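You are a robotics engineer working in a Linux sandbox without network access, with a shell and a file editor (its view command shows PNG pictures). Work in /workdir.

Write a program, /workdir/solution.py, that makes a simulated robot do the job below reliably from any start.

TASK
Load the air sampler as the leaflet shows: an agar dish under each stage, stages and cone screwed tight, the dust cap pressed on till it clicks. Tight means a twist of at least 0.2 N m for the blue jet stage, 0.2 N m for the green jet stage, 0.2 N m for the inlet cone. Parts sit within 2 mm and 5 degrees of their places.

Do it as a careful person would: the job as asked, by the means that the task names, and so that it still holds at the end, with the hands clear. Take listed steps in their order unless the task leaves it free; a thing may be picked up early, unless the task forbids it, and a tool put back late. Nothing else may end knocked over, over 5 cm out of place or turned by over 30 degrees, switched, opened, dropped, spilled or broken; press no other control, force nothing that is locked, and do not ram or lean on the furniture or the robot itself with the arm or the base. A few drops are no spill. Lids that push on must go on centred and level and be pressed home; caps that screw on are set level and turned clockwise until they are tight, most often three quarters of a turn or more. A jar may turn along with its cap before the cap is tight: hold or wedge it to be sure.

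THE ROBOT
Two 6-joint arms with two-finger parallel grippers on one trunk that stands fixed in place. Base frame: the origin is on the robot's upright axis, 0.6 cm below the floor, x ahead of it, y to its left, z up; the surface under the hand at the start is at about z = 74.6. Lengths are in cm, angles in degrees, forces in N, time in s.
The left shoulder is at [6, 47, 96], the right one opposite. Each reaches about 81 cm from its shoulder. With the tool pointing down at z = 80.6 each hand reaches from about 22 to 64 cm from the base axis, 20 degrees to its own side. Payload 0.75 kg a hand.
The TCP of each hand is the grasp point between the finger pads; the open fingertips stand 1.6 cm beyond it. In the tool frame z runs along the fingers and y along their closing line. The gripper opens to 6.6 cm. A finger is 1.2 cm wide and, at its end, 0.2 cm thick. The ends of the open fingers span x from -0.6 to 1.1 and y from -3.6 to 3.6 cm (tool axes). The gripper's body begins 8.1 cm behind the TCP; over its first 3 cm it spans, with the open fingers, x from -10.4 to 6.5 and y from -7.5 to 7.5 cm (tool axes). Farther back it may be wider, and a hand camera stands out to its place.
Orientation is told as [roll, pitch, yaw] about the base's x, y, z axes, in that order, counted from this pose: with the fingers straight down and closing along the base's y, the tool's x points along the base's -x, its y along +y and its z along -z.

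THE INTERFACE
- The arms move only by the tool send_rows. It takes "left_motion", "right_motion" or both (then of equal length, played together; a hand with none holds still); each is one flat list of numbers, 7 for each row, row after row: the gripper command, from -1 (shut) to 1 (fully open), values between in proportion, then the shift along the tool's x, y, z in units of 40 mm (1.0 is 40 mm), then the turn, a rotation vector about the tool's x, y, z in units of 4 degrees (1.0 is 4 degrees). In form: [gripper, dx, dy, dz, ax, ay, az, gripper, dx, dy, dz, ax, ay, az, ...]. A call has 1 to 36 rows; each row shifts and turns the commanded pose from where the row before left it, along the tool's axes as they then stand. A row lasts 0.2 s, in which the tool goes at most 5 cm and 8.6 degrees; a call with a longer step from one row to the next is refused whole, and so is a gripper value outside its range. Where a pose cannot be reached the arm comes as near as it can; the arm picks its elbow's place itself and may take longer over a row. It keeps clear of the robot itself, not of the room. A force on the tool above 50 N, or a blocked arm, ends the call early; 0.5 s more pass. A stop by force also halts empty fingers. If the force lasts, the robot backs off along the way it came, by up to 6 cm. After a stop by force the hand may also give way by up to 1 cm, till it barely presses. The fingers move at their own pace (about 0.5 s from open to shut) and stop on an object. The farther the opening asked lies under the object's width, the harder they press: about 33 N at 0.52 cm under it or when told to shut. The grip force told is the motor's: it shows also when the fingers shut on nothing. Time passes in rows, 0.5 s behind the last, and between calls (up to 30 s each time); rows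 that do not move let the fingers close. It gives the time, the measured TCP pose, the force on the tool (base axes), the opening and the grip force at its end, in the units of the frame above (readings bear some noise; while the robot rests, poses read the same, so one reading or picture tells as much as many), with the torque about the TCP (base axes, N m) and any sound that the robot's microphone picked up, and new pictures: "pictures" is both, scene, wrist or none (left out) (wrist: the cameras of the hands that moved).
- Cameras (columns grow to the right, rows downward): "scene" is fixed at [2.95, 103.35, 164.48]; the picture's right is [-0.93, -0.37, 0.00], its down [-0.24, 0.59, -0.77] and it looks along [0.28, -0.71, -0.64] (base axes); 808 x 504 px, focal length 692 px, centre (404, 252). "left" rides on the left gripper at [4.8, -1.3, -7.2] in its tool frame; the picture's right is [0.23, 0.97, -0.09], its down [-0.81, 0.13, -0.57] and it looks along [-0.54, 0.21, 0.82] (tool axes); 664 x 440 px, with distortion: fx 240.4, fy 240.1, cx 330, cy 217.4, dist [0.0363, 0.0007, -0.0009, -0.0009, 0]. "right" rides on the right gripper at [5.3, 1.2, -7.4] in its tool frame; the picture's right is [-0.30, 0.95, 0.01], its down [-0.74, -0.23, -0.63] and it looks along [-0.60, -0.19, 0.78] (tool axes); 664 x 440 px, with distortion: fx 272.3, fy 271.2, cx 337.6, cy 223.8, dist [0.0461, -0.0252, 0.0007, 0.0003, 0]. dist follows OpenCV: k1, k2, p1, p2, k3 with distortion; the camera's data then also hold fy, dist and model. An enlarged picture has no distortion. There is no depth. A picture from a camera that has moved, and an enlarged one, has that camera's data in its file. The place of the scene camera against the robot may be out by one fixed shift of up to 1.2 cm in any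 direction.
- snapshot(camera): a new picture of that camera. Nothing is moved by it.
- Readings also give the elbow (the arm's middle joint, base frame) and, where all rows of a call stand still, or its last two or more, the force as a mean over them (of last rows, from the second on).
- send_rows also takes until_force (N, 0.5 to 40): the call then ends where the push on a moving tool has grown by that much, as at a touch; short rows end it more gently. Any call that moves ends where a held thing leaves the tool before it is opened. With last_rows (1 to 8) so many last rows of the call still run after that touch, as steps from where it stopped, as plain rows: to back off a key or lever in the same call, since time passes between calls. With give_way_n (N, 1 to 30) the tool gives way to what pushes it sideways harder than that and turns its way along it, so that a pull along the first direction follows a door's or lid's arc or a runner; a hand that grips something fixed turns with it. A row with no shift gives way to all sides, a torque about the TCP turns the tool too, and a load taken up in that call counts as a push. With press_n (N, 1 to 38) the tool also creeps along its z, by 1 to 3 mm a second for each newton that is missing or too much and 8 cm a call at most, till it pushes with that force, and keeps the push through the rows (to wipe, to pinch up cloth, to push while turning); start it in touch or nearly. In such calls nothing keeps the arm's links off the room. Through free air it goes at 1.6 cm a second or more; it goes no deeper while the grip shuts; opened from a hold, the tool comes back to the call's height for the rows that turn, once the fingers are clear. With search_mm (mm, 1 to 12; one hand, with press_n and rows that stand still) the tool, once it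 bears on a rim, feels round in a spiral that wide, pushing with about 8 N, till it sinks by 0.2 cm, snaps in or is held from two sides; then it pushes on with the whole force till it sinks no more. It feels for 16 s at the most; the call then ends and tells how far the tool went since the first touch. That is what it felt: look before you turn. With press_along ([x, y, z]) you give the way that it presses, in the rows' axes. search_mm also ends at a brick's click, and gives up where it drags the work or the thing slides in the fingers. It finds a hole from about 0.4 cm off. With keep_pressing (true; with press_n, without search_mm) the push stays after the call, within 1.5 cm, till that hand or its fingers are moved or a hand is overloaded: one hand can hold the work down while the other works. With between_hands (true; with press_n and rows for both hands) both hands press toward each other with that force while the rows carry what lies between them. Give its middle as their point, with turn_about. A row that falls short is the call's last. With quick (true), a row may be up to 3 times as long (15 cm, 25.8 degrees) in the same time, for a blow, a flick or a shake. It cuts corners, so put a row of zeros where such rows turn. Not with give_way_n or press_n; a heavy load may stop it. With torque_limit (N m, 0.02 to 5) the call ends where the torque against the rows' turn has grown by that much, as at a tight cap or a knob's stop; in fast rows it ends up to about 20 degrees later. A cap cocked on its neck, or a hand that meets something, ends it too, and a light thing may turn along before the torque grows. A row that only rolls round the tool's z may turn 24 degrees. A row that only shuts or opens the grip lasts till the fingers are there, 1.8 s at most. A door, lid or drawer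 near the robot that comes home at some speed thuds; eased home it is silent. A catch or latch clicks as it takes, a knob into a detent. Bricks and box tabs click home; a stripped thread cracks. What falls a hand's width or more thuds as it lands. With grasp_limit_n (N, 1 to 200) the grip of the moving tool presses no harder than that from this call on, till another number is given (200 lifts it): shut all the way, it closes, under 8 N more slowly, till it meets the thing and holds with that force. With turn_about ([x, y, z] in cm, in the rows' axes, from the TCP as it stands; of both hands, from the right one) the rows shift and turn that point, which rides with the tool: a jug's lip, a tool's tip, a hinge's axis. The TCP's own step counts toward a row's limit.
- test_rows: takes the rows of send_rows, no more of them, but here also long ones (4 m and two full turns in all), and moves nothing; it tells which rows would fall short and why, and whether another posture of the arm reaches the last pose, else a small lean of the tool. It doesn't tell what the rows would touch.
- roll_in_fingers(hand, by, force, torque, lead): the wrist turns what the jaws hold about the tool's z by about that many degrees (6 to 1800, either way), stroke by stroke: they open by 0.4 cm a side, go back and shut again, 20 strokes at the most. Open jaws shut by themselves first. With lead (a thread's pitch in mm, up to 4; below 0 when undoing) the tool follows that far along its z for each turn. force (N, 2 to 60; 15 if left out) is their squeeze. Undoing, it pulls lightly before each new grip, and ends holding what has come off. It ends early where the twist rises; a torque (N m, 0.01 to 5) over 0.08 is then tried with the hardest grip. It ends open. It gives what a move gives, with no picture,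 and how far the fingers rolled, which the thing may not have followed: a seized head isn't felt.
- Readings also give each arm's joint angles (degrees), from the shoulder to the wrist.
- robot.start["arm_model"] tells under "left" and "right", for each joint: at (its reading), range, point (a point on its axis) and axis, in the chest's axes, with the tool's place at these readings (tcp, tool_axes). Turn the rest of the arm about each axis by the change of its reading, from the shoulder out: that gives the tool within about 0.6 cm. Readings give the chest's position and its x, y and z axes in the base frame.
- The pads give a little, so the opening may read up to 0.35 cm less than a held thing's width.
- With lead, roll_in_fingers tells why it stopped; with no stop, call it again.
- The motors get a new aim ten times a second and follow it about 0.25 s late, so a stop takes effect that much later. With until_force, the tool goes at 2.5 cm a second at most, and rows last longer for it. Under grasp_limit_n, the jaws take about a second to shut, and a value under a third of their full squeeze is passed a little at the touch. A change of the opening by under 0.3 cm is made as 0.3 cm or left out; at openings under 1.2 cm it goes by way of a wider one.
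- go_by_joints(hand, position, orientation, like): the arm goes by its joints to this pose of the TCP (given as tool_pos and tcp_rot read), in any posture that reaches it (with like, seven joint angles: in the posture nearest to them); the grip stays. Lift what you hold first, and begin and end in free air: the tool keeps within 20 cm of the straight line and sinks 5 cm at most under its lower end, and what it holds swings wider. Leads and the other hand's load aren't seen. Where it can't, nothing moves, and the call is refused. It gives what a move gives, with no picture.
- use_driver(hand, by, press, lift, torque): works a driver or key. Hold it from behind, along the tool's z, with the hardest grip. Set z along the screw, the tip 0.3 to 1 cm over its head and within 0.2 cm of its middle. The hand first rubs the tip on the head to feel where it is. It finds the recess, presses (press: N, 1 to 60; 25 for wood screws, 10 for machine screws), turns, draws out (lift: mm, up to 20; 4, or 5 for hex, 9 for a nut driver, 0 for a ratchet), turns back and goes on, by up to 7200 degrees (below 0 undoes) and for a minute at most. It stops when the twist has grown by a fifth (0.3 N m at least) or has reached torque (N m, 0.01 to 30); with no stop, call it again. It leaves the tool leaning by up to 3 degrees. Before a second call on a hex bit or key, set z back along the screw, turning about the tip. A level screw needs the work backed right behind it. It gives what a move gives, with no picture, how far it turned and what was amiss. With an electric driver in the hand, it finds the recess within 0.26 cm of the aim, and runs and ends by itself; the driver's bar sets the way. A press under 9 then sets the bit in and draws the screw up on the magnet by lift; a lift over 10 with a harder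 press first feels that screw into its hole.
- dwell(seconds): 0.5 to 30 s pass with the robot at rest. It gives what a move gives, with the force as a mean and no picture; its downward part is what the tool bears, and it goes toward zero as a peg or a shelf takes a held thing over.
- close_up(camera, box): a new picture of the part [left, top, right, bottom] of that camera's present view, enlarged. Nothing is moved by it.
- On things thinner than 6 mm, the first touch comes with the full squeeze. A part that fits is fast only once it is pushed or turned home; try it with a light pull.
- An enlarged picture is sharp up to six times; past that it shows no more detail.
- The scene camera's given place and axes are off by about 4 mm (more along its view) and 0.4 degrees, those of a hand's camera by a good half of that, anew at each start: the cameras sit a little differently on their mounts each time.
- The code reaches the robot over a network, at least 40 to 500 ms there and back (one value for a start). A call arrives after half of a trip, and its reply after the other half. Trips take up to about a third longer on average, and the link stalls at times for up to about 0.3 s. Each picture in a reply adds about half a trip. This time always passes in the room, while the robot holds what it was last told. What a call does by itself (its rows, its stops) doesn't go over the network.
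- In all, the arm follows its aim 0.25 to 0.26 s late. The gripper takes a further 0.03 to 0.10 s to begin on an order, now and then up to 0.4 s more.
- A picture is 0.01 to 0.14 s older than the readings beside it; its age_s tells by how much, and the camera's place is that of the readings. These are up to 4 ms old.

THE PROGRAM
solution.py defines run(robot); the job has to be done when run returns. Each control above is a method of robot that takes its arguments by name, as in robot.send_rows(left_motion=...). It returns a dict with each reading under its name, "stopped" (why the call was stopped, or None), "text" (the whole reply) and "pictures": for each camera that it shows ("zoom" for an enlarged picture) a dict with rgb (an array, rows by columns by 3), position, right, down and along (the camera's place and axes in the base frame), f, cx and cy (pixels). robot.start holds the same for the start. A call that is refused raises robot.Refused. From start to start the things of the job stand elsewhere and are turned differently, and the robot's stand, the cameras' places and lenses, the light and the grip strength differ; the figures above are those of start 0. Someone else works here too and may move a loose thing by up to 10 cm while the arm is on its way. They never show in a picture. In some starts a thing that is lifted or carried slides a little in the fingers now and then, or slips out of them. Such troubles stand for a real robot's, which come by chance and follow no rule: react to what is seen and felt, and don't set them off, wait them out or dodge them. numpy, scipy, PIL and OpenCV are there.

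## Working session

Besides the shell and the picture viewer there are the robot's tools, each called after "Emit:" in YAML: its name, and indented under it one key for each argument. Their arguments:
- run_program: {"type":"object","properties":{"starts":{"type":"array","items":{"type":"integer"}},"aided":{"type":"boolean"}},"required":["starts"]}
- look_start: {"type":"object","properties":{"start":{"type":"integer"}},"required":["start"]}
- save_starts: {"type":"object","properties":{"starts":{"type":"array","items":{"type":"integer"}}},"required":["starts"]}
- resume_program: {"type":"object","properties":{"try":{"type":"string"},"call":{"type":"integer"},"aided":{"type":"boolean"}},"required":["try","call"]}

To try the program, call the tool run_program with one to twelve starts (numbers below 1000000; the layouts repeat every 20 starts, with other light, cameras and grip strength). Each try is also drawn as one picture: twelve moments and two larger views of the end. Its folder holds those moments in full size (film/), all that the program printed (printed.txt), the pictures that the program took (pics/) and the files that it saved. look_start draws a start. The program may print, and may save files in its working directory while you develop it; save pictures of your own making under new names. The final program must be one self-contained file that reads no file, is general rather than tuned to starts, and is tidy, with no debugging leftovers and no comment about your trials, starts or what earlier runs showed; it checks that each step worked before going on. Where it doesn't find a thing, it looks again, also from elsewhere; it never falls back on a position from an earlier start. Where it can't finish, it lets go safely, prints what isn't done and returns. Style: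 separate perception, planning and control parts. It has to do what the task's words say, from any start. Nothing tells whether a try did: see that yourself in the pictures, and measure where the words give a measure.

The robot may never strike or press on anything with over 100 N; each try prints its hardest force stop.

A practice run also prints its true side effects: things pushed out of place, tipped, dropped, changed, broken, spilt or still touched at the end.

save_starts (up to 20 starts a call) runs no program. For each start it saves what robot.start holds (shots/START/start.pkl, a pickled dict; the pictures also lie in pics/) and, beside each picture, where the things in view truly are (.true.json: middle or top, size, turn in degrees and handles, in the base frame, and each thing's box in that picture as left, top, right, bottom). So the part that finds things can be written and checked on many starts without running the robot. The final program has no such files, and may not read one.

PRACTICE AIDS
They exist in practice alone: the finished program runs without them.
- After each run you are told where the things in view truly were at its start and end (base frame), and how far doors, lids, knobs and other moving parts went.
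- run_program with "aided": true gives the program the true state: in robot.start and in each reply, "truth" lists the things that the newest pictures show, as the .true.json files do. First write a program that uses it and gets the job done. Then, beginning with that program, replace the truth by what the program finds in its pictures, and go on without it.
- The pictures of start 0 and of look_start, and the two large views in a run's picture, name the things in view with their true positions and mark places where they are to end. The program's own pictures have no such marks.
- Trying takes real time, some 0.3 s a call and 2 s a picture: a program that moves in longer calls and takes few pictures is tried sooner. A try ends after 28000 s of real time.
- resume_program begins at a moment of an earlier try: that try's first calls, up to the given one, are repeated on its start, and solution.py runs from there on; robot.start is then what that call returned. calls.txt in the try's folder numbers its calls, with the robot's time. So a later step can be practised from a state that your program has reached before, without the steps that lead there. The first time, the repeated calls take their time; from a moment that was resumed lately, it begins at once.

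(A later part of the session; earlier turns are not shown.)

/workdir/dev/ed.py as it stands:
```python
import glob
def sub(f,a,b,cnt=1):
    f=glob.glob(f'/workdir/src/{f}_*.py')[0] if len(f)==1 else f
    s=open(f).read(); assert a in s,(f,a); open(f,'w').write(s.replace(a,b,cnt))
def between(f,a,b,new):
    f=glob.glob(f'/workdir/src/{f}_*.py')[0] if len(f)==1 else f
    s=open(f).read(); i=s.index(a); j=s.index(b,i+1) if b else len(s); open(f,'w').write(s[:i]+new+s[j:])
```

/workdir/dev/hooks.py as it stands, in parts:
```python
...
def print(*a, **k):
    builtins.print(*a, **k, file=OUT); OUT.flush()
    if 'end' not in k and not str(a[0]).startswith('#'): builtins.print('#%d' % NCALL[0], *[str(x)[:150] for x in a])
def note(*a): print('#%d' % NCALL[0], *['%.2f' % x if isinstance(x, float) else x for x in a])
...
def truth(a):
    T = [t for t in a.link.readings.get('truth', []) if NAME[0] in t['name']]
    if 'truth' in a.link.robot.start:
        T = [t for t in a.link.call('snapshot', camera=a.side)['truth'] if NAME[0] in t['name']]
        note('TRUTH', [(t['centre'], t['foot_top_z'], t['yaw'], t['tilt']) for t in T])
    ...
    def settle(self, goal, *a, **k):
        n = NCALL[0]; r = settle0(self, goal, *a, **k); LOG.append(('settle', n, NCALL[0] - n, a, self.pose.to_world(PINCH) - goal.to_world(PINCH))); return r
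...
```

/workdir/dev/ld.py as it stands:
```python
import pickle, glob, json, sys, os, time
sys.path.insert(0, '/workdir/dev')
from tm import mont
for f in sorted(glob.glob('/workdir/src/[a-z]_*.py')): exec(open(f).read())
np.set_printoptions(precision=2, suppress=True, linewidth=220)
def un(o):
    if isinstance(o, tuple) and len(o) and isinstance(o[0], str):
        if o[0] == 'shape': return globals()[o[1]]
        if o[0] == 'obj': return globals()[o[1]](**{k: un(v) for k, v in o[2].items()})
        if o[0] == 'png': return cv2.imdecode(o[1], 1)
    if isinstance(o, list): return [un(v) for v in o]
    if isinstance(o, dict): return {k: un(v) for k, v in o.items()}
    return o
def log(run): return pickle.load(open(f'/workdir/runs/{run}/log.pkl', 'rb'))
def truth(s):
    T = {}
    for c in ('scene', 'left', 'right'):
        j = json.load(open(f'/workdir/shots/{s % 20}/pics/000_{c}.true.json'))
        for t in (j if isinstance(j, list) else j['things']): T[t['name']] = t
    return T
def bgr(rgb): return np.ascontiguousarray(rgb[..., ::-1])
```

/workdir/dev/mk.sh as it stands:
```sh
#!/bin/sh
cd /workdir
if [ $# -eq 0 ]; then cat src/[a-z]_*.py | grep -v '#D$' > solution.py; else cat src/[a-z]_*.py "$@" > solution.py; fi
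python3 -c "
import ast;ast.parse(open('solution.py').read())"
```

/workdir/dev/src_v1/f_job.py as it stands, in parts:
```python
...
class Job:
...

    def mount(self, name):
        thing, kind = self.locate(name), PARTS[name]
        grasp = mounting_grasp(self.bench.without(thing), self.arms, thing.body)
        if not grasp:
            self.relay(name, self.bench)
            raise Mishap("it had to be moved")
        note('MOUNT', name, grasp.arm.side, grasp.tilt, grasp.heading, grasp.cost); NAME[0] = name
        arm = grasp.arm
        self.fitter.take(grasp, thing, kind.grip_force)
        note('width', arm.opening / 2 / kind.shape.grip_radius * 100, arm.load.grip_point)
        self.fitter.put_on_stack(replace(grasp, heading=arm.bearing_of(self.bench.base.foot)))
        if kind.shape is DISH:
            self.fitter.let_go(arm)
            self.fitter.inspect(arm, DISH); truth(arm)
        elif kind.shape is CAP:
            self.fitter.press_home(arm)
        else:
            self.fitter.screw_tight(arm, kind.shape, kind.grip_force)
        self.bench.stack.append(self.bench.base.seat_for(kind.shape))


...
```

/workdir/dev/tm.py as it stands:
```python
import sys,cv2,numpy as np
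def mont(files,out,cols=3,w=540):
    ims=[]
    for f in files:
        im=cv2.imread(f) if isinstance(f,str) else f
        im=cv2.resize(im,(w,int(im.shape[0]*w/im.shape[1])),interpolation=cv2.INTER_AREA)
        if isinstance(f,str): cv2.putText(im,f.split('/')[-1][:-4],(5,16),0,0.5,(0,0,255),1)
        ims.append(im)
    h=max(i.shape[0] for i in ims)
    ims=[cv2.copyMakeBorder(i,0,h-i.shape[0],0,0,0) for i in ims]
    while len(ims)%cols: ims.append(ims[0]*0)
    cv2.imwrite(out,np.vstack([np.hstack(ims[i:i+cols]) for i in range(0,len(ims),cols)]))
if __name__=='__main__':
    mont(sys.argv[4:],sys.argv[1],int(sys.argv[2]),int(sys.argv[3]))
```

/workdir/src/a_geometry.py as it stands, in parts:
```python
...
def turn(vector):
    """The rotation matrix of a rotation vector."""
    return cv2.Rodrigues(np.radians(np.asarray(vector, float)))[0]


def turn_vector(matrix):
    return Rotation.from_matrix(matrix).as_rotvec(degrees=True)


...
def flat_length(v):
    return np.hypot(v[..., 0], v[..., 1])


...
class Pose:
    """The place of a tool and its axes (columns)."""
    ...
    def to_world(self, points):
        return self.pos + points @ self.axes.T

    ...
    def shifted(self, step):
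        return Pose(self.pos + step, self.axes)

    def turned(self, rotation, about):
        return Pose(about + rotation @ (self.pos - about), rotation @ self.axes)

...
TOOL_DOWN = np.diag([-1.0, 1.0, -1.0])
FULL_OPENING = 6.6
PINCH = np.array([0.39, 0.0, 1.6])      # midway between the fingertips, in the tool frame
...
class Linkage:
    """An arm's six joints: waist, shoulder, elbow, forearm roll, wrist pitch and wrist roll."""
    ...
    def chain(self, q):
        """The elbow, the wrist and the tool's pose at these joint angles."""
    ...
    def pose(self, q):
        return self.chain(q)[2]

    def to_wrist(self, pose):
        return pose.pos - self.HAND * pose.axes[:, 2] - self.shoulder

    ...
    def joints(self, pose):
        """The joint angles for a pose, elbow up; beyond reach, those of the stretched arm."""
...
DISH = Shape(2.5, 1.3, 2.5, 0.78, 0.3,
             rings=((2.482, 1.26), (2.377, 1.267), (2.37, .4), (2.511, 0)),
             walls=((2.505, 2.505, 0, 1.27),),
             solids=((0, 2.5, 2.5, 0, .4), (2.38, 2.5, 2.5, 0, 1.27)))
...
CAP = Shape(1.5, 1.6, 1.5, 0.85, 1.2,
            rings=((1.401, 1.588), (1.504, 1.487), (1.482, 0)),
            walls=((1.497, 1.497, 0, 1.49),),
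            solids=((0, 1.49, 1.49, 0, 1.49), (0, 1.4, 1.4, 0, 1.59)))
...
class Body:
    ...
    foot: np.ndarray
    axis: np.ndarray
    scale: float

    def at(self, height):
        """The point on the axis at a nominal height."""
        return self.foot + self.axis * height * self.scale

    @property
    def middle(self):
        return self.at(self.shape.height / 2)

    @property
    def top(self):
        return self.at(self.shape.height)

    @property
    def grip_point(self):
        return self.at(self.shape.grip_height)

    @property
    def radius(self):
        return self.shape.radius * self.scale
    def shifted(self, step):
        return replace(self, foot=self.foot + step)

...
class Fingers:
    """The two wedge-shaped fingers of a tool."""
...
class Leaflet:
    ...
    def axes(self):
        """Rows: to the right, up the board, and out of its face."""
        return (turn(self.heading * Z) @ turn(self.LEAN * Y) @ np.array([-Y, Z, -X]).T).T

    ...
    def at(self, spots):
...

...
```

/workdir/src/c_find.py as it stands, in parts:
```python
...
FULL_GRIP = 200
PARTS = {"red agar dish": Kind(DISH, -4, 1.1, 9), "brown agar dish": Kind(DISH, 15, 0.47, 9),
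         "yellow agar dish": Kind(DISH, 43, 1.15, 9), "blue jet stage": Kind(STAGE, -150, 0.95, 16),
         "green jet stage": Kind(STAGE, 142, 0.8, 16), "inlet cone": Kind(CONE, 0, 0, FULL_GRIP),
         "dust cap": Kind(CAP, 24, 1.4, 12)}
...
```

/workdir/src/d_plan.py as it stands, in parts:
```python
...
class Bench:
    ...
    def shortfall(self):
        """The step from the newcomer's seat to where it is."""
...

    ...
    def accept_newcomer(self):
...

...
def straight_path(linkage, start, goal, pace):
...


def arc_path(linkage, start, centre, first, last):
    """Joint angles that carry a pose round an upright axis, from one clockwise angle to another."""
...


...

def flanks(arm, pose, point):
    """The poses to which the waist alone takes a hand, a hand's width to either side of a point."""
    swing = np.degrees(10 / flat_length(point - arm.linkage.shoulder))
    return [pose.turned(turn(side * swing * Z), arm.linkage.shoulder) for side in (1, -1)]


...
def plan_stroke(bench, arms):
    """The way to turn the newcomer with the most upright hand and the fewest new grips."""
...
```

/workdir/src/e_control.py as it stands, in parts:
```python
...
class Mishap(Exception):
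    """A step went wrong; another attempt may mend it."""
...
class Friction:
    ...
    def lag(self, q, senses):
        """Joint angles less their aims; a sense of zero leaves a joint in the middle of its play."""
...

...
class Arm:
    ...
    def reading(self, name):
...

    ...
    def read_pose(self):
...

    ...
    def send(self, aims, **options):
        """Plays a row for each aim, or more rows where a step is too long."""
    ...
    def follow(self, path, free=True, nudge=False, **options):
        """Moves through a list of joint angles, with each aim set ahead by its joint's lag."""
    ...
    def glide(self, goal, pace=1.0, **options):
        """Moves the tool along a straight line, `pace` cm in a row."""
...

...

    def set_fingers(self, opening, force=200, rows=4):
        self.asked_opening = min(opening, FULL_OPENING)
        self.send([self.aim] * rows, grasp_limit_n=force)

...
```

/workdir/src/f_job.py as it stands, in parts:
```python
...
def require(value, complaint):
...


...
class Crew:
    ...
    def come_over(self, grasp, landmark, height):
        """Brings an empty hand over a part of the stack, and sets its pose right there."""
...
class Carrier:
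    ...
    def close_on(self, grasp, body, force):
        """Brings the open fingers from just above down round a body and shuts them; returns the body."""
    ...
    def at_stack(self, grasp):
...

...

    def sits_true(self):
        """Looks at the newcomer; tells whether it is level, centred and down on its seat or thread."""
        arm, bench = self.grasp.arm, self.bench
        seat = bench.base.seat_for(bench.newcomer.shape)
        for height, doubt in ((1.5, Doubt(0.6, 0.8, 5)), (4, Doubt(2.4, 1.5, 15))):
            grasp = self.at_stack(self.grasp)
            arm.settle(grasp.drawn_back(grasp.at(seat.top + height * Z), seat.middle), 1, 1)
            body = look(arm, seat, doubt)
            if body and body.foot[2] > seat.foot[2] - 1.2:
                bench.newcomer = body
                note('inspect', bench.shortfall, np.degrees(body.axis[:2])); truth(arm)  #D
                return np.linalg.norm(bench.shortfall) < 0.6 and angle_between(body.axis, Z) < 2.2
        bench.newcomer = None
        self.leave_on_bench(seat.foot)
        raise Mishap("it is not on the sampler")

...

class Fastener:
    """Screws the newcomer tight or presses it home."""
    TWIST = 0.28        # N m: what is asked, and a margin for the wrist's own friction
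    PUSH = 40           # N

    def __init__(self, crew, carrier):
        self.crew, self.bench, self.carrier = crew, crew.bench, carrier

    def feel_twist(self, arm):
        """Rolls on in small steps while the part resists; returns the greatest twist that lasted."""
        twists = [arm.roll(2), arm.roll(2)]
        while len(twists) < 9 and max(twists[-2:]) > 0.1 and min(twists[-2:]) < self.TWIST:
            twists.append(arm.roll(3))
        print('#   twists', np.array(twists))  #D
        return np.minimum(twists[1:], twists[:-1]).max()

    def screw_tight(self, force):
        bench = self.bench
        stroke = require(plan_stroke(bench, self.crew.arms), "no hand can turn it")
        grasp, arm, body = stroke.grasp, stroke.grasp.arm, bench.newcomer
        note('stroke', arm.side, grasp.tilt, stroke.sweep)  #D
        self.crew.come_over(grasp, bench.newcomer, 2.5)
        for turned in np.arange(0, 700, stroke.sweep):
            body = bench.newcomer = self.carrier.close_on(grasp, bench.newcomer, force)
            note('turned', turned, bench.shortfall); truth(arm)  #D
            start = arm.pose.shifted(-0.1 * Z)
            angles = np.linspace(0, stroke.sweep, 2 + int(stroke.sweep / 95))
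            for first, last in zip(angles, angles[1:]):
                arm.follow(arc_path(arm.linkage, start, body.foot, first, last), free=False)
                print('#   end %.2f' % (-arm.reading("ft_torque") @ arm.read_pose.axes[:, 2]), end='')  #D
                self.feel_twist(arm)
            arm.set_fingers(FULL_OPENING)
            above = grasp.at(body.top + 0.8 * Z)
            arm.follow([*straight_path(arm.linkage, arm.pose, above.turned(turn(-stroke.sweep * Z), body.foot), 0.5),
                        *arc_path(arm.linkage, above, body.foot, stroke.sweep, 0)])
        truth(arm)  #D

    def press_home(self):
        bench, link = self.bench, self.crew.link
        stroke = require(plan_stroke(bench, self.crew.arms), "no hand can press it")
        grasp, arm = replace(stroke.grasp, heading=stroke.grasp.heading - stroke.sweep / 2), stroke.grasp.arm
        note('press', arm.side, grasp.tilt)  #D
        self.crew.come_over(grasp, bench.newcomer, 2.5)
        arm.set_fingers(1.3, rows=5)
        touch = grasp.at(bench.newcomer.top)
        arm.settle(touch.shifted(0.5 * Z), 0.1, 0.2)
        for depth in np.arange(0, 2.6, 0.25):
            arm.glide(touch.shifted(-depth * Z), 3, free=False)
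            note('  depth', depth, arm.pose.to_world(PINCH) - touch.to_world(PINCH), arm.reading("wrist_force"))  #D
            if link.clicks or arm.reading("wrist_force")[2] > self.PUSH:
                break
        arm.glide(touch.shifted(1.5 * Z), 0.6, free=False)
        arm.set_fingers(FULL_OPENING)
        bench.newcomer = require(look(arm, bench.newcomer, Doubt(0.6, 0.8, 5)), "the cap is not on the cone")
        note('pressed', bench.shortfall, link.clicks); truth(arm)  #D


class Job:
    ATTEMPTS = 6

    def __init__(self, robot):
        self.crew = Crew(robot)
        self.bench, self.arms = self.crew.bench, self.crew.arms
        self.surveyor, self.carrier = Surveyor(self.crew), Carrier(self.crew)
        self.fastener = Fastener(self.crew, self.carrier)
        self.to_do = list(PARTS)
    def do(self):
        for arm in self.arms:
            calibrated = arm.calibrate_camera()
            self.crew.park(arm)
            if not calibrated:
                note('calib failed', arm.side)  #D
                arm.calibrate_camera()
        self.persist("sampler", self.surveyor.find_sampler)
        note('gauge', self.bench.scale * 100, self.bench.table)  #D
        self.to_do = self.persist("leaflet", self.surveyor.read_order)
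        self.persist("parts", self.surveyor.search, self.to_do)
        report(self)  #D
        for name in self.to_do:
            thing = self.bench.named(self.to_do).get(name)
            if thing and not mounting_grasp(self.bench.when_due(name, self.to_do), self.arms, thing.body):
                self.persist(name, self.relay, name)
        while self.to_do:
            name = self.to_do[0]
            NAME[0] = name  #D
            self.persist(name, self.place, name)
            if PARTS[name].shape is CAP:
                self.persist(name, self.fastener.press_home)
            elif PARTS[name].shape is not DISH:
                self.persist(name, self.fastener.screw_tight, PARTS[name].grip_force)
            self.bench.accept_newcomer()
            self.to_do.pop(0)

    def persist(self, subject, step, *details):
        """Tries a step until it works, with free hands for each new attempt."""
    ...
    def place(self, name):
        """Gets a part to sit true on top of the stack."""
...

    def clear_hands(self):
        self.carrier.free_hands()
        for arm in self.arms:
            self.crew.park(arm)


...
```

```bash
cd /workdir && cat > dev/stiff.py <<'E'
exec(open('/workdir/dev/ld.py').read())
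def jac(lk,q,w):
    p=lk.chain(q); J=[]
    for d in np.eye(6)*0.01:
        r=lk.chain(q+d); J.append(np.r_[((r[1]-p[1]) if w else (r[2].pos-p[2].pos))/100/np.radians(.01), turn_vector(r[2].axes@p[2].axes.T)/.01])
    return np.array(J)
for w in (0,1):
 for run in sys.argv[1:]:
    L=log(run); s=int(run.split('start')[1]); s0=pickle.load(open(f'/workdir/shots/{s%20}/start.pkl','rb'))
    for side in ('left','right'):
        lk=Linkage(s0['arm_model'][side],s0['chest position']); last=None; D=[]
        for e in L:
            if e[0]=='call': last=e
            if e[0]=='lag' and e[2]==lk.sense and side+'_motion' in last[3]:
                q,aim=e[3],e[4]; r=last[4]; J=jac(lk,q,w)
                tau=np.r_[J[:3,:3]@r[side+'_wrist_force'],J[3:,3:]@r[side+'_ft_torque']]
                el,wr,p=lk.chain(q)
                D.append(np.r_[q-aim,tau,np.sin(np.radians(q[1]+11.2)),flat_length(wr-lk.shoulder),flat_length(p.pos-lk.shoulder),1])
        D=np.array(D); out=[]
        if len(D)<60: continue
        for j in range(6):
            A=np.c_[D[:,6+j],D[:,12:]]; c=np.linalg.lstsq(A,D[:,j],rcond=None)[0]
            out.append('%.3f(%.2f/%.2f|%.2f)'%(c[0],np.std(A@c-D[:,j]),np.std(D[:,j]),np.std(D[:,6+j])))
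        print(w,run,side,len(D),*out)
E
python3 dev/stiff.py 017_start101 017_start108 017_start113 017_start116 016_start100 016_start103; python3 - <<'E'
exec(open('/workdir/dev/ld.py').read())
L=log('017_start116')
for e in L:
    if e[0]=='call' and e[1]==727: print(e[4]['text'])
E
grep -il "thud\|click\|sound\|heard" runs/*/calls.txt runs/*/trace.txt runs/*/printed.txt | head
```

```text
0 017_start101 left 351 0.031(0.27/0.31|1.06) 0.060(1.05/1.08|2.31) 0.075(0.50/0.58|3.55) 0.280(0.27/0.39|0.07) 0.234(0.35/0.37|0.24) 3.152(0.32/0.38|0.03)
0 017_start108 left 147 0.134(0.20/0.22|0.35) 0.172(1.22/1.31|2.17) 0.074(0.60/0.66|3.38) 0.483(0.51/0.64|0.06) 0.136(0.57/0.58|0.21) 3.837(0.58/0.62|0.03)
0 017_start113 right 268 0.037(0.12/0.19|0.86) 0.063(1.04/1.05|2.38) 0.058(0.42/0.49|3.63) 0.207(0.28/0.35|0.07) -0.020(0.29/0.31|0.21) 1.362(0.30/0.39|0.03)
0 017_start116 left 244 0.029(0.15/0.18|0.86) 0.060(1.11/1.13|2.34) 0.050(0.68/0.71|3.77) 0.248(0.28/0.31|0.07) 0.008(0.42/0.42|0.22) 2.195(0.31/0.38|0.04)
0 016_start100 left 67 -0.036(0.24/0.25|0.27) 0.316(0.71/0.90|1.67) 0.092(0.34/0.43|2.49) 1.807(0.36/0.59|0.06) 0.288(0.22/0.31|0.25) -0.566(0.33/0.49|0.04)
1 017_start101 left 351 0.148(0.26/0.31|0.36) 0.485(0.39/1.08|2.05) 0.228(0.51/0.58|1.12) 0.280(0.27/0.39|0.07) 0.234(0.35/0.37|0.24) 3.152(0.32/0.38|0.03)
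1 017_start108 left 147 0.182(0.20/0.22|0.30) 0.470(0.74/1.31|2.22) 0.184(0.60/0.66|1.28) 0.483(0.51/0.64|0.06) 0.136(0.57/0.58|0.21) 3.837(0.58/0.62|0.03)
1 017_start113 right 268 0.072(0.12/0.19|0.32) 0.478(0.27/1.05|2.14) 0.179(0.42/0.49|1.13) 0.207(0.28/0.35|0.07) -0.020(0.29/0.31|0.21) 1.362(0.30/0.39|0.03)
1 017_start116 left 244 0.090(0.15/0.18|0.32) 0.474(0.41/1.13|2.22) 0.167(0.68/0.71|1.14) 0.248(0.28/0.31|0.07) 0.008(0.42/0.42|0.22) 2.195(0.31/0.38|0.04)
1 016_start100 left 67 -0.091(0.24/0.25|0.24) 0.490(0.23/0.90|1.74) 0.187(0.34/0.43|1.17) 1.807(0.36/0.59|0.06) 0.288(0.22/0.31|0.25) -0.566(0.33/0.49|0.04)
time_s: 1209.3
left_tool_pos: [48.4, 4.12, 94.36]
left_tcp_rot: [3.6, -21.6, -48.3]
left_wrist_force: [2.1, -1.7, 20.5]
left_mean force: [3.34, -3.51, 20.06]
left_ft_torque: [0.25, 0.5, 0.01]
left_gripper_width: 1.26
left_grasp_force: 1.1
left_joint angles: [46.3, 37.8, 0.0, 58.3, -3.2, 62.4, -0.5]
left_elbow: [21.99, 30.32, 116.11]
right_tool_pos: [33.47, -56.21, 103.1]
right_tcp_rot: [3.5, 2.0, -19.8]
right_wrist_force: [5.8, -1.1, 2.1]
right_mean force: [4.61, -0.99, 1.21]
right_ft_torque: [-0.06, -0.03, 0.0]
right_gripper_width: 6.6
right_grasp_force: 0.0
right_joint angles: [-20.9, -11.5, 0.0, 108.3, 3.5, 85.3, -1.4]
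right_elbow: [5.91, -46.91, 126.6]
left joints allow a turn about the tool's z of: [170.0, -170.0]
chest position: [-0.03, -0.0, 96.0]
chest axes: [[1.0, 0.0, 0.0004], [0.0, 1.0, -0.0001], [-0.0004, 0.0001, 1.0]]
```

```bash
cd /workdir && cat > dev/qa.py <<'E'
exec(open('/workdir/dev/ld.py').read())
def jac(lk,q,w):
    p=lk.chain(q); J=[]
    for d in np.eye(6)*0.01:
        r=lk.chain(q+d); J.append(np.r_[((r[1]-p[1]) if w else (r[2].pos-p[2].pos))/100/np.radians(.01), turn_vector(r[2].axes@p[2].axes.T)/.01])
    return np.array(J)
run,side=sys.argv[1:3]; a,b=int(sys.argv[3]),int(sys.argv[4])
L=log(run); s=int(run.split('start')[1]); s0=pickle.load(open(f'/workdir/shots/{s%20}/start.pkl','rb'))
lk=Linkage(s0['arm_model'][side],s0['chest position']); aim=None
def rp(r): return Pose(np.array(r[side+'_tool_pos']),Rotation.from_euler('xyz',r[side+'_tcp_rot'],degrees=True).as_matrix()@TOOL_DOWN)
for e in L:
    if e[0]=='call':
        last=e
        if aim is not None and side+'_motion' in e[3]:
            for r in np.reshape(e[3][side + '_motion'], (-1, 7)): aim = Pose(aim.to_world(4 * r[1:4]), aim.axes @ turn(4 * r[4:]))
            r=e[4]
            if r['stopped']: aim=rp(r)
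            if a<=e[1]<=b:
                q=lk.joints(rp(r)); J=jac(lk,q,1); J0=jac(lk,q,0)
                print(e[1],'q',q.round(1),'q-aim',q-lk.joints(aim),'tw',(J[:3,:3]@r[side+'_wrist_force']).round(1),'T',(J[3:,3:]@r[side+'_ft_torque']).round(2),'t0',(J0[:5,:3]@r[side+'_wrist_force']).round(1))
    if e[0]=='lag' and side+'_motion' in last[3]: aim=lk.pose(e[4])
E
python3 dev/qa.py 017_start116 left 712 728 | sed -E 's/ +/ /g'; python3 dev/qa.py 017_start113 right 806 820 | sed -E 's/ +/ /g';python3 dev/qa.py 017_start113 right 157 166 | sed -E 's/ +/ /g'
```

```text
712 q [46.3 37.8 51.6 -3.2 70.3 -0.8] q-aim [-0.01 1.82 -1.01 0.54 0.49 -0.7 ] tw [0.4 0.8 0.1] T [ 0.06 -0.07 0.02] t0 [ 0.5 0.2 -0.5 0.1 -0.6]
713 q [46.3 39.4 54.6 -3.3 67.1 -0.2] q-aim [ 0.07 0.19 -0.84 0.29 0.44 0.02] tw [ 0.2 -1.1 0.5] T [ 0.11 -0.23 0.06] t0 [0.2 0.7 2.3 0.1 1.8]
714 q [46.1 39.4 54.3 -3. 67.5 -0.9] q-aim [-0.12 2.49 -0.28 0.41 0.53 -0.41] tw [-0.2 3.1 1.6] T [ 0.08 -0.09 0.06] t0 [-0.3 3.3 1.8 -0. 0.2]
715 q [46.1 39.3 54.8 -3.3 67. -0.5] q-aim [-0.24 2.56 -0.69 0.59 0.33 -0.54] tw [-0.2 3.3 1. ] T [-0.05 -0.23 0. ] t0 [-0.2 2.2 -0.1 -0. -1.1]
716 q [46.3 39.4 54.1 -2.9 67.5 -0.5] q-aim [-0.17 2.7 -0.47 0.56 0.6 -0.24] tw [0. 3.1 0.6] T [-0.06 0.21 0.02] t0 [ 0.1 1.5 -1. 0. -1.6]
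717 q [46.2 39.4 54.4 -3.5 66.9 -0.7] q-aim [-0. 2.74 -1.79 0.34 1.05 -0.58] tw [ 0. 2.5 -1.1] T [0.08 0.27 0.03] t0 [ 0.3 -1.7 -5.3 -0. -4.2]
718 q [46.3 39.4 54.7 -3.1 66.5 -0.7] q-aim [ 0.03 2.67 -1.93 0.44 1.08 -0.54] tw [ 0.4 2.1 -1. ] T [-0.03 0.24 0.01] t0 [ 0.7 -1.5 -4.7 0.1 -3.6]
719 q [46.2 38.8 56.1 -3.1 64.9 -0.8] q-aim [-0.04 0.84 -0.82 0.79 -0.08 -0.72] tw [-0.2 -1.8 -0.7] T [ 0.2 -0.25 0.08] t0 [-0.2 -1.5 -0.4 -0.1 0.3]
720 q [46.3 38.6 56.4 -3.4 64.6 -0.6] q-aim [-0.14 -0.49 -0.91 0.55 -0.16 -0.79] tw [-0. -4.9 -5. ] T [0.15 0.33 0.03] t0 [ 0.2 -9.4 -9.4 -0.2 -4.5]
721 q [46.2 38.5 56.8 -3.2 64.2 -0.7] q-aim [-0.02 -0.72 -0.93 0.4 -0.11 -0.6 ] tw [-0.2 -5.2 -5.2] T [0.06 0.32 0.02] t0 [-0.1 -9.7 -9.7 -0.3 -4.5]
722 q [46.5 38.6 56.6 -3.7 64.2 -0.4] q-aim [ 0.02 -0.73 -1.4 0.22 0.37 -0.37] tw [-0.5 -6.4 -3.7] T [0.15 0.04 0.04] t0 [-0.6 -7.4 -4.7 -0.3 -1. ]
723 q [46.5 38.4 56.9 -3.8 63.8 0. ] q-aim [ 0.39 -0.92 -1.45 -0.19 0.48 0.05] tw [ 0. -7.4 -5.8] T [0.07 0.44 0.01] t0 [ 0.2 -11.2 -9.6 -0.2 -3.8]
724 q [46.2 37.9 58. -3.1 62.7 -0.5] q-aim [ 0.17 -1.52 -0.75 0.49 -0.14 -0.27] tw [ 0.5 -7.5 -4.7] T [0.16 0.03 0.06] t0 [ 0.6 -9.3 -6.5 0. -1.8]
725 q [46.3 37.9 58. -3.4 62.7 -0.5] q-aim [-0.09 -1.62 -1.07 0.58 0.13 -0.51] tw [-0.4 -7.8 -5.3] T [0.12 0.37 0.03] t0 [ -0.3 -10.4 -7.9 -0.3 -2.6]
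726 q [46.3 37.8 58.1 -3.2 62.6 -0.4] q-aim [ 0.2 -1.77 -1.24 0.39 0.51 -0.47] tw [ 0.5 -8.7 -5. ] T [0.01 0.2 0. ] t0 [ 0.6 -10.1 -6.4 -0. -1.4]
727 q [46.3 37.8 58.3 -3.2 62.2 -0.4] q-aim [ 0.02 -1.95 -1.33 0.58 0.58 -0.48] tw [ -0.2 -10.4 -6.2] T [0.19 0.52 0.05] t0 [ -0.2 -12.4 -8.2 -0.3 -2. ]
728 q [46.3 39.2 52.2 -3.2 69.4 -0.4] q-aim [ 0.03 0.46 -0.88 0.28 0.68 -0.09] tw [-0.3 -1.2 1.8] T [-0.05 -0.23 -0.01] t0 [-0.6 3.3 6.3 -0.1 4.5]
806 q [39.7 38.9 52.6 3.8 72.2 2.4] q-aim [-0.07 -0.03 0.05 0.14 -0.07 0.07] tw [-0.1 0. -0.7] T [-0.07 0.26 -0.02] t0 [-0.2 -1.3 -1.9 -0. -1.3]
807 q [39.7 39.8 55.9 4.3 68.3 2.1] q-aim [ 0.05 -0.76 -0.07 0.02 0.02 0.14] tw [ 0.2 -1.9 -0.7] T [-0.04 0.04 -0. ] t0 [ 0.3 -1.5 -0.3 0.1 0.4]
808 q [39.7 39.7 55.7 4.3 68.7 2.3] q-aim [0.03 1.73 0.64 0.18 0.12 0.33] tw [-0.1 3.6 2. ] T [-0.08 -0.14 -0.02] t0 [-0.1 3.9 2.3 -0.1 0.3]
809 q [39.7 39.7 56.2 4.2 68. 2.2] q-aim [ 0.03 0.45 -0.44 0.21 0.56 0.28] tw [ 0.1 0.2 -1.6] T [0.08 0.25 0.05] t0 [-0.1 -2.8 -4.7 0.1 -3. ]
810 q [39.7 39.4 57. 4.1 66.9 2.2] q-aim [ 0.08 -1.14 -0.03 -0.05 -0.11 0.33] tw [-0.3 -5.6 -4.9] T [ 0.01 0.36 -0.01] t0 [-0.5 -9.1 -8.4 0.1 -3.5]
811 q [39.8 39.2 57.4 4.1 66.5 2.3] q-aim [ 0.1 -1.43 0.06 -0.22 -0.12 0.46] tw [ 0.3 -5.9 -3. ] T [-0.02 -0.12 -0.02] t0 [ 0.4 -6. -3.1 0.2 -0.1]
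812 q [39.8 39.2 57.5 4.1 66.4 2.3] q-aim [ 0.1 -1.52 -0.24 -0.24 0.17 0.49] tw [-0.5 -7.2 -5.2] T [-0.04 0.4 -0.03] t0 [ -0.7 -10. -8. 0.1 -2.8]
813 q [39.7 39.1 57.7 4.1 66.1 2.1] q-aim [ 0.22 -1.7 -0.35 -0.22 0.27 0.57] tw [-0.1 -9.4 -6.1] T [-0.06 0.47 0.01] t0 [ -0.2 -11.8 -8.5 0.2 -2.4]
814 q [39.8 38.9 58.1 4.1 65.7 2.2] q-aim [ 0.1 -2.02 -0.23 -0.27 0.26 0.5 ] tw [ 0.3 -8.4 -2.9] T [-0.18 -0.12 -0.07] t0 [ 0.6 -6.3 -0.7 0.2 2.1]
815 q [39.7 38.9 58.1 4.2 65.6 1.6] q-aim [ 0.06 -2.11 -0.54 -0.11 0.6 0.12] tw [-0.4 -9.1 -5.5] T [-0.09 0.49 -0.05] t0 [ -0.5 -10.9 -7.3 0.1 -1.7]
816 q [39.7 38.9 58.2 4.2 65.1 1.8] q-aim [ 0.03 -2.19 -0.8 -0.12 0.52 0.18] tw [ -0.6 -10.4 -6.1] T [-0.11 0.49 -0.06] t0 [ -0.7 -12.1 -7.8 0.1 -1.7]
817 q [39.7 38.8 58.4 4.2 64.8 1.8] q-aim [ 0.02 -2.41 -0.84 -0.13 0.58 0.18] tw [ -0.5 -10.9 -5.4] T [-0.03 0.04 -0.01] t0 [ -0.5 -11.1 -5.6 0.1 -0.2]
818 q [39.7 38.5 59. 4.2 64.2 1.7] q-aim [-0.12 -2.78 -0.57 -0.14 0.38 0.16] tw [ -0.3 -12.4 -7.6] T [-0.06 0.5 0.01] t0 [ -0.4 -14.9 -10. 0.2 -2.5]
819 q [39.6 38.3 59.5 4.3 63.6 1.7] q-aim [-0.14 -3.13 -0.35 -0.07 0.2 0.19] tw [ -1.1 -13.4 -6. ] T [-0.15 -0.06 -0.05] t0 [ -1.1 -12.6 -5.1 -0.1 0.8]
820 q [39.7 39.2 54.6 4.1 70.1 2.2] q-aim [-0.09 -0.96 1.04 0.17 -0.41 -0.12] tw [ 0. -1.3 1.9] T [ 0.08 -0.22 0.04] t0 [ 0.3 3.2 6.4 -0.1 4.5]
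157 q [ 36.1 55.4 37.9 15. 83. -61.8] q-aim [ 0.12 -0.48 -0.01 0.07 -0.05 0.13] tw [ 0.2 -2.8 -1.3] T [-0.05 0.23 0.01] t0 [ 0.3 -2.4 -1. 0.3 0.3]
159 q [ 36.1 55.8 38.1 15.2 82.6 -62.2] q-aim [-0.03 -0.25 -0.53 0.26 0.21 0.01] tw [-0.5 -1.9 -1.5] T [0.08 0.26 0.02] t0 [-0.9 -3.4 -3. 0.1 -1.6]
160 q [ 36.1 55.2 39.1 15. 81.9 -62.2] q-aim [-0.04 1.91 0.23 0.15 -0.35 -0.07] tw [-0.1 3.3 -0.5] T [-0.09 0.25 -0.02] t0 [-1.7 -2.5 -6.3 0.1 -6. ]
161 q [ 36. 55.6 38.3 15.2 82.5 -62.2] q-aim [-0.05 -0.35 0.4 0.26 -0.07 -0.13] tw [ 0.1 -2. 0.9] T [ 0. -0.26 0.02] t0 [ 1.5 3.2 6.1 -0.1 5.4]
162 q [ 36.1 55.9 39.8 15. 81.1 -62.4] q-aim [-0.04 -0.28 -0.01 0.12 -0.02 0.13] tw [-0.5 -1.6 -1.4] T [-0.03 0.26 0.01] t0 [-0.9 -3.3 -3.1 0.1 -1.8]
163 q [ 36.1 55.8 39.5 15.1 81.1 -62.5] q-aim [-0.03 2.14 0.48 0.13 -0.11 -0.09] tw [0.1 3.5 1. ] T [-0.08 0.05 0.01] t0 [-0.5 1.5 -1. -0.2 -2.1]
164 q [ 36.1 55.5 39.1 15.3 81. -62.8] q-aim [ 0.04 1.79 0.11 0.33 -0.22 -0.29] tw [-0.3 2.6 -0.1] T [-0.09 0.25 -0.04] t0 [-1.3 -1.2 -4. -0.1 -4. ]
165 q [ 36.1 55.5 39.1 15.4 81.1 -62.8] q-aim [ 0.02 1.8 0.09 0.38 -0.12 -0.32] tw [-0.2 2.5 1.2] T [ 0.08 -0.24 0. ] t0 [-0.2 2.3 1.1 -0.3 -0.2]
166 q [ 36.1 55.3 35.8 15.2 84.7 -62. ] q-aim [-0.06 2.35 0.37 0.36 0.01 -0.38] tw [-0.2 4. 2.2] T [ 0.08 -0.2 -0.02] t0 [-0.2 4.5 2.7 -0.5 0.5]
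```

```bash
cd /workdir && cp -r src dev/src_v2 && python3 - <<'E'
exec(open('/workdir/dev/ed.py').read())
sub('a','''    def to_wrist(self, pose):''','''    def torques(self, q, force):
        """The joints' torques (N m) by which the fingertips exert a force."""
        tips = np.array([self.pose(q + step).to_world(PINCH) for step in np.eye(7, 6) * np.degrees(0.01)])
        return (tips[:6] - tips[6]) @ force

    def to_wrist(self, pose):''')
between('e','    def set_fingers(',None,'''    def resting_aim(self, q, force=np.zeros(3)):
        """The aim that keeps the joints in the middle of their play while the fingertips exert a force."""
        return self.motors.pose(q - self.friction.lag(q, 0) + self.SOFTNESS * self.motors.torques(q, force))

    def set_fingers(self, opening, force=FULL_GRIP, rows=4):
        self.asked_opening = min(opening, FULL_OPENING)
        self.send([self.resting_aim(self.joints)] * rows, grasp_limit_n=force)
''')
sub('e','''    NUDGE = ''','''    SOFTNESS = np.array([0.2, 0.28, 0.15, 0.3, 0.3, 0])       # degrees for each N m
    NUDGE = ''')
sub('e','''    @property
    def fingers(self):''','''    @property
    def twist(self):
        """The torque against a clockwise turn, from the wrist's roll, which has the least friction of all joints."""
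        return -self.reading("ft_torque") @ self.read_pose.axes[:, 2]

    @property
    def fingers(self):''')
between('f','class Fastener:','class Job:','''class Fastener:
    """Screws the newcomer tight or presses it home."""
    TIGHT = 0.27        # N m: what is asked, and a margin for the wrist's own friction
    AMPLE = 0.45        # N m
    LEAD = 0.2          # cm for each turn of a thread
    NEAR = 0.14         # cm: a part that is seen less far above its seat may be home
    PUSH = 40           # N

    def __init__(self, crew, carrier):
        self.crew, self.bench, self.carrier = crew, crew.bench, carrier

    def turn_to_stop(self, stroke):
        """Turns the gripped newcomer, near its seat in short steps; returns the angle and whether it met its stop."""
        arm, bench = stroke.grasp.arm, self.bench
        start, twists = arm.pose.shifted(-0.1 * Z), [0]
        slack = 360 * (bench.shortfall[2] - self.NEAR) / self.LEAD
        angles = [angle for angle in range(0, stroke.sweep, 5) if angle > slack or angle % 50 == 0] + [stroke.sweep]
        for first, last in zip(angles, angles[1:]):
            arm.follow(arc_path(arm.linkage, start, bench.newcomer.foot, first, last), free=False)
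            twists.append(arm.twist)
            if twists[-1] > self.AMPLE or twists[-2] > self.TIGHT:
                break
        print('#   twists', (100 * np.array(twists[1:])).round().astype(int), 'dz %.2f' % (arm.pose.pos - start.pos)[2], arm.opening)  #D
        return last, max(twists) > self.TIGHT

    def swing_back(self, stroke, angle):
        """Lets go of the newcomer after a turn by this angle, and goes back over it."""
        arm, body = stroke.grasp.arm, self.bench.newcomer
        above = stroke.grasp.at(body.top + 0.8 * Z)
        arm.set_fingers(FULL_OPENING)
        arm.follow([*straight_path(arm.linkage, arm.pose, above.turned(turn(-angle * Z), body.foot), 0.5),
                    *arc_path(arm.linkage, above, body.foot, angle, 0)])

    def screw_tight(self, force):
        """Turns stroke by stroke, until the stop that one grip has met is met at once by the next."""
        bench, stopped_before = self.bench, False
        stroke = require(plan_stroke(bench, self.crew.arms), "no hand can turn it")
        note('stroke', stroke.grasp.arm.side, stroke.grasp.tilt, stroke.sweep)  #D
        self.carrier.attend(stroke.grasp)
        for _ in range(3 + 900 // stroke.sweep):
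            bench.newcomer = self.carrier.close_on(stroke.grasp, bench.newcomer, force)
            note('turned', bench.shortfall); truth(stroke.grasp.arm)  #D
            angle, stopped = self.turn_to_stop(stroke)
            self.swing_back(stroke, angle)
            if stopped and stopped_before and angle <= 45 and bench.shortfall[2] < self.NEAR:
                truth(stroke.grasp.arm)  #D
                return
            stopped_before = stopped
        raise Mishap("it does not get tight")

    def press_home(self):
        """Pushes the newcomer down with the fingertips, ever harder, until it has clicked."""
        bench, link = self.bench, self.crew.link
        grasp = self.carrier.at_stack(require(plan_stroke(bench, self.crew.arms), "no hand can press it").grasp)
        arm, touch = grasp.arm, pressing_pose(grasp, bench.newcomer.top)
        note('press', arm.side, grasp.tilt, bench.shortfall)  #D
        self.carrier.attend(grasp)
        arm.set_fingers(1.3, rows=5)
        arm.settle(touch.shifted(0.4 * Z), 0.1, 0.2)
        arm.glide(touch.shifted(-0.1 * Z), 0.2, free=False, nudge=True)
        joints = arm.joints
        for force in range(6, 2 * self.PUSH, 4):
            clicked = link.clicks
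            arm.send([arm.resting_aim(joints, -force * Z)] * 3)
            note('  depth', force, arm.pose.to_world(PINCH) - touch.to_world(PINCH), arm.reading("wrist_force").round())  #D
            if clicked or np.linalg.norm(arm.reading("wrist_force")) > self.PUSH:
                break
        arm.glide(touch.shifted(1.5 * Z), 0.6, free=False)
        arm.set_fingers(FULL_OPENING)
        require(self.carrier.sits_true(), "it does not sit true")
        require(link.clicks, "it has not clicked")


''')
sub('f','''    def sits_true(self):''','''    def attend(self, grasp):
        """Brings a hand over the newcomer, to work on it from now on."""
        self.grasp = grasp
        self.crew.come_over(grasp, self.bench.newcomer, 2.5)

    def sits_true(self):''')
between('f','''            self.persist(name, self.place, name)''','''            self.bench.accept_newcomer()''','''            self.persist(name, self.mount, name)
''')
sub('f','''    def clear_hands(self):''','''    def mount(self, name):
        self.place(name)
        if PARTS[name].shape is CAP:
            self.fastener.press_home()
        elif PARTS[name].shape is not DISH:
            self.fastener.screw_tight(PARTS[name].grip_force)

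    def clear_hands(self):''')
sub('d','''def flanks(''','''def pressing_pose(grasp, point):
    """The pose that has the lower edge of the fingertips at a point."""
    pose = grasp.at(point)
    return pose.shifted((PINCH[0] - Fingers.TIP_FRONT) * pose.axes[:, 0])


def flanks(''')
E
sh dev/mk.sh dev/hooks.py; nproc; free -g | head -2
```

```text
2
               total        used        free      shared  buff/cache   available
Mem:               3           0           3           0           0           3
```

Emit:
run_program:
  starts: [101,108,113,102,105,111]
  aided: true

```text
start 101: the program ran to its end; ended at 1261 s after 746 calls; force stops 1, the hardest at 50 N; side effects: none; picture: runs/018_start101/film.png
truly, at the start (base frame, cm): red agar dish middle [58.2, 27.9, 74.8], turned -137.0 degrees; yellow agar dish middle [46.1, -13.1, 74.8], turned 108.0 degrees; brown agar dish middle [35.7, 6.9, 74.8], turned -141.0 degrees; blue jet stage middle [36.4, -14.0, 76.0], turned -86.0 degrees; green jet stage middle [42.3, -27.6, 76.0], turned -106.0 degrees; inlet cone middle [56.9, -11.6, 77.0], turned 122.0 degrees; orange dust cap middle [37.8, 26.0, 74.9], turned -114.0 degrees
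truly, at the end (base frame, cm): blue jet stage middle [49.3, 2.8, 83.0], turned 136.0 degrees; green jet stage middle [49.3, 2.8, 85.9], turned -103.0 degrees; inlet cone middle [49.3, 2.8, 89.8], turned 38.0 degrees; orange dust cap middle [49.3, 2.8, 92.3], turned -17.0 degrees
#619 dust cap: stopped in row 3 (left hand): the force on the tool passed its limit at 50 N (the readings are from after the stop); the commanded pose is n
#644 dust cap: it has not clicked
#669 dust cap: it has not clicked
#693 dust cap: it has not clicked
#718 dust cap: it has not clicked
#743 dust cap: it has not clicked
#743 Stopped: trouble with the dust cap.
#746 Not done: dust cap.

start 108: the program ran to its end; ended at 1383 s after 720 calls; force stops 1, the hardest at 50 N; side effects: none; picture: runs/018_start108/film.png
truly, at the start (base frame, cm): brown agar dish middle [59.1, 22.1, 74.5], turned 16.0 degrees; yellow agar dish middle [61.2, 39.0, 74.5], turned -160.0 degrees; red agar dish middle [52.7, -2.8, 74.5], turned 133.0 degrees; blue jet stage middle [61.0, -22.7, 75.6], turned -121.0 degrees; green jet stage middle [36.5, -21.4, 75.6], turned -170.0 degrees; inlet cone middle [61.2, 9.9, 76.5], turned 86.0 degrees; orange dust cap middle [37.2, 4.0, 74.7], turned 70.0 degrees
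truly, at the end (base frame, cm): blue jet stage middle [46.0, 9.8, 82.0], turned -62.0 degrees; green jet stage middle [46.0, 9.8, 84.6], turned 164.0 degrees; inlet cone middle [46.0, 9.8, 88.2], turned 153.0 degrees; orange dust cap middle [66.9, 7.0, 74.7], turned 144.0 degrees; crusted electrode middle [47.9, -87.2, 74.7], turned -82.0 degrees
#462 inlet cone: stopped in row 13 (left hand): the force on the tool passed its limit at 50 N (the readings are from after the stop); the commanded pose i
#628 RESEAT
#650 dust cap: it does not sit true
#655 RESEAT
#660 dust cap: the fingers missed the part
#666 RESEAT
#671 dust cap: the fingers missed the part
#676 RESEAT
#681 dust cap: the fingers missed the part
#687 RESEAT
#693 dust cap: the fingers missed the part
#699 RESEAT
#717 dust cap: it is not on the sampler
#717 Stopped: trouble with the dust cap.
#720 Not done: dust cap.

start 113: the program ran to its end; ended at 133 s after 43 calls; force stops 0; side effects: none; picture: runs/018_start113/film.png
truly, at the start (base frame, cm): brown agar dish middle [40.4, 59.6, 75.0], turned 2.0 degrees; yellow agar dish middle [48.5, 15.8, 75.0], turned 56.0 degrees; red agar dish middle [28.9, 43.1, 75.0], turned 159.0 degrees; blue jet stage middle [49.5, 55.8, 76.1], turned -45.0 degrees; green jet stage middle [53.6, 39.5, 76.1], turned -145.0 degrees; inlet cone middle [40.9, 24.8, 77.1], turned -110.0 degrees; orange dust cap middle [31.4, 79.1, 75.2], turned -125.0 degrees; leaflet middle [61.7, 68.5, 87.6], turned -40.0 degrees
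truly, at the end (base frame, cm): brown agar dish middle [40.4, 59.6, 75.0], turned 2.0 degrees; yellow agar dish middle [48.5, 15.8, 75.0], turned 56.0 degrees; red agar dish middle [28.9, 43.1, 75.0], turned 159.0 degrees; blue jet stage middle [49.5, 55.8, 76.1], turned -45.0 degrees; green jet stage middle [53.6, 39.5, 76.1], turned -145.0 degrees; inlet cone middle [40.9, 24.8, 77.1], turned -110.0 degrees; orange dust cap middle [31.4, 79.1, 75.2], turned -125.0 degrees; leaflet middle [61.7, 68.5, 87.6], turned -40.0 degrees
#40 Stopped: the leaflet could not be read.
#43 Not done: red agar dish, brown agar dish, yellow agar dish, blue jet stage, green jet stage, inlet cone, dust cap.

start 102: the program ran to its end; ended at 1382 s after 875 calls; force stops 0; side effects: none; picture: runs/018_start102/film.png
truly, at the start (base frame, cm): yellow agar dish middle [53.9, 23.2, 74.3], turned 62.0 degrees; red agar dish middle [33.3, -3.2, 74.3], turned 171.0 degrees; brown agar dish middle [34.1, -15.3, 74.3], turned 80.0 degrees; blue jet stage middle [73.1, -24.6, 75.5], turned 177.0 degrees; green jet stage middle [52.9, -26.3, 75.5], turned -23.0 degrees; inlet cone middle [58.9, -16.4, 76.4], turned -62.0 degrees; orange dust cap middle [46.4, 15.0, 74.5], turned -171.0 degrees
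truly, at the end (base frame, cm): blue jet stage middle [48.8, -1.1, 82.2], turned 24.0 degrees; green jet stage middle [48.8, -1.1, 84.9], turned -131.0 degrees; inlet cone middle [48.8, -1.1, 88.6], turned 160.0 degrees; orange dust cap middle [48.8, -1.1, 90.9], turned -109.0 degrees
#499 inlet cone: stopped in row 8 (right hand): the held thing left the tool; the commanded pose is now the measured one
#746 dust cap: it has not clicked
#772 dust cap: it has not clicked
#794 dust cap: it has not clicked
#820 dust cap: it has not clicked
#845 dust cap: it has not clicked
#872 dust cap: it has not clicked
#872 Stopped: trouble with the dust cap.
#875 Not done: dust cap.

start 105: the program ran to its end; ended at 864 s after 428 calls; force stops 0; side effects: none; picture: runs/018_start105/film.png
truly, at the start (base frame, cm): red agar dish middle [58.4, 7.7, 74.2], turned 68.0 degrees; yellow agar dish middle [54.9, 14.7, 74.2], turned 130.0 degrees; brown agar dish middle [38.3, 25.0, 74.2], turned 2.0 degrees; blue jet stage middle [40.2, -5.5, 75.3], turned -130.0 degrees; green jet stage middle [56.5, -22.7, 75.3], turned -7.0 degrees; inlet cone middle [33.1, 14.0, 76.2], turned 138.0 degrees; orange dust cap middle [45.0, 30.8, 74.3], turned -58.0 degrees; leaflet middle [77.0, 12.6, 87.7], turned -85.0 degrees
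truly, at the end (base frame, cm): yellow agar dish middle [54.9, 14.7, 74.2], turned 130.0 degrees; brown agar dish middle [38.3, 25.0, 74.2], turned 2.0 degrees; blue jet stage middle [44.4, 14.2, 82.3], turned -118.0 degrees; orange dust cap middle [45.0, 30.8, 74.3], turned -58.0 degrees; crusted electrode middle [54.7, -82.3, 74.3], turned -77.0 degrees
#213 RESEAT
#219 blue jet stage: stopped in row 7 (left hand): the held thing left the tool; the commanded pose is now the measured one
#425 Stopped: not found: blue jet stage.
#428 Not done: blue jet stage, yellow agar dish, green jet stage, brown agar dish, inlet cone, dust cap.

start 111: the program ran to its end; ended at 2101 s after 1123 calls; force stops 1, the hardest at 50 N; side effects: none; picture: runs/018_start111/film.png
truly, at the start (base frame, cm): brown agar dish middle [61.3, 18.6, 75.1], turned 67.0 degrees; yellow agar dish middle [31.6, 9.9, 75.1], turned 53.0 degrees; red agar dish middle [47.7, 12.2, 75.1], turned 77.0 degrees; blue jet stage middle [41.2, -5.3, 76.2], turned -92.0 degrees; green jet stage middle [59.7, -29.3, 76.2], turned 53.0 degrees; inlet cone middle [51.3, -18.4, 77.1], turned 50.0 degrees; orange dust cap middle [49.5, -38.7, 75.2], turned 81.0 degrees
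truly, at the end (base frame, cm): brown agar dish middle [55.0, -6.4, 82.1], turned 119.0 degrees; yellow agar dish middle [54.9, -6.3, 84.8], turned 28.0 degrees; red agar dish middle [55.0, -6.4, 87.5], turned 53.0 degrees; blue jet stage middle [54.9, -6.4, 82.7], turned 125.0 degrees; green jet stage middle [54.9, -6.4, 85.4], turned -90.0 degrees; inlet cone middle [54.9, -6.4, 89.1], turned 168.0 degrees; orange dust cap middle [54.9, -6.4, 91.4], turned -151.0 degrees
#842 inlet cone: it does not get tight
#986 dust cap: stopped in row 3 (right hand): the force on the tool passed its limit at 50 N (the readings are from after the stop); the commanded pose is 
#1014 dust cap: it has not clicked
#1042 dust cap: it has not clicked
#1067 dust cap: it has not clicked
#1093 dust cap: it has not clicked
#1120 dust cap: it has not clicked
#1120 Stopped: trouble with the dust cap.
#1123 Not done: dust cap.
```

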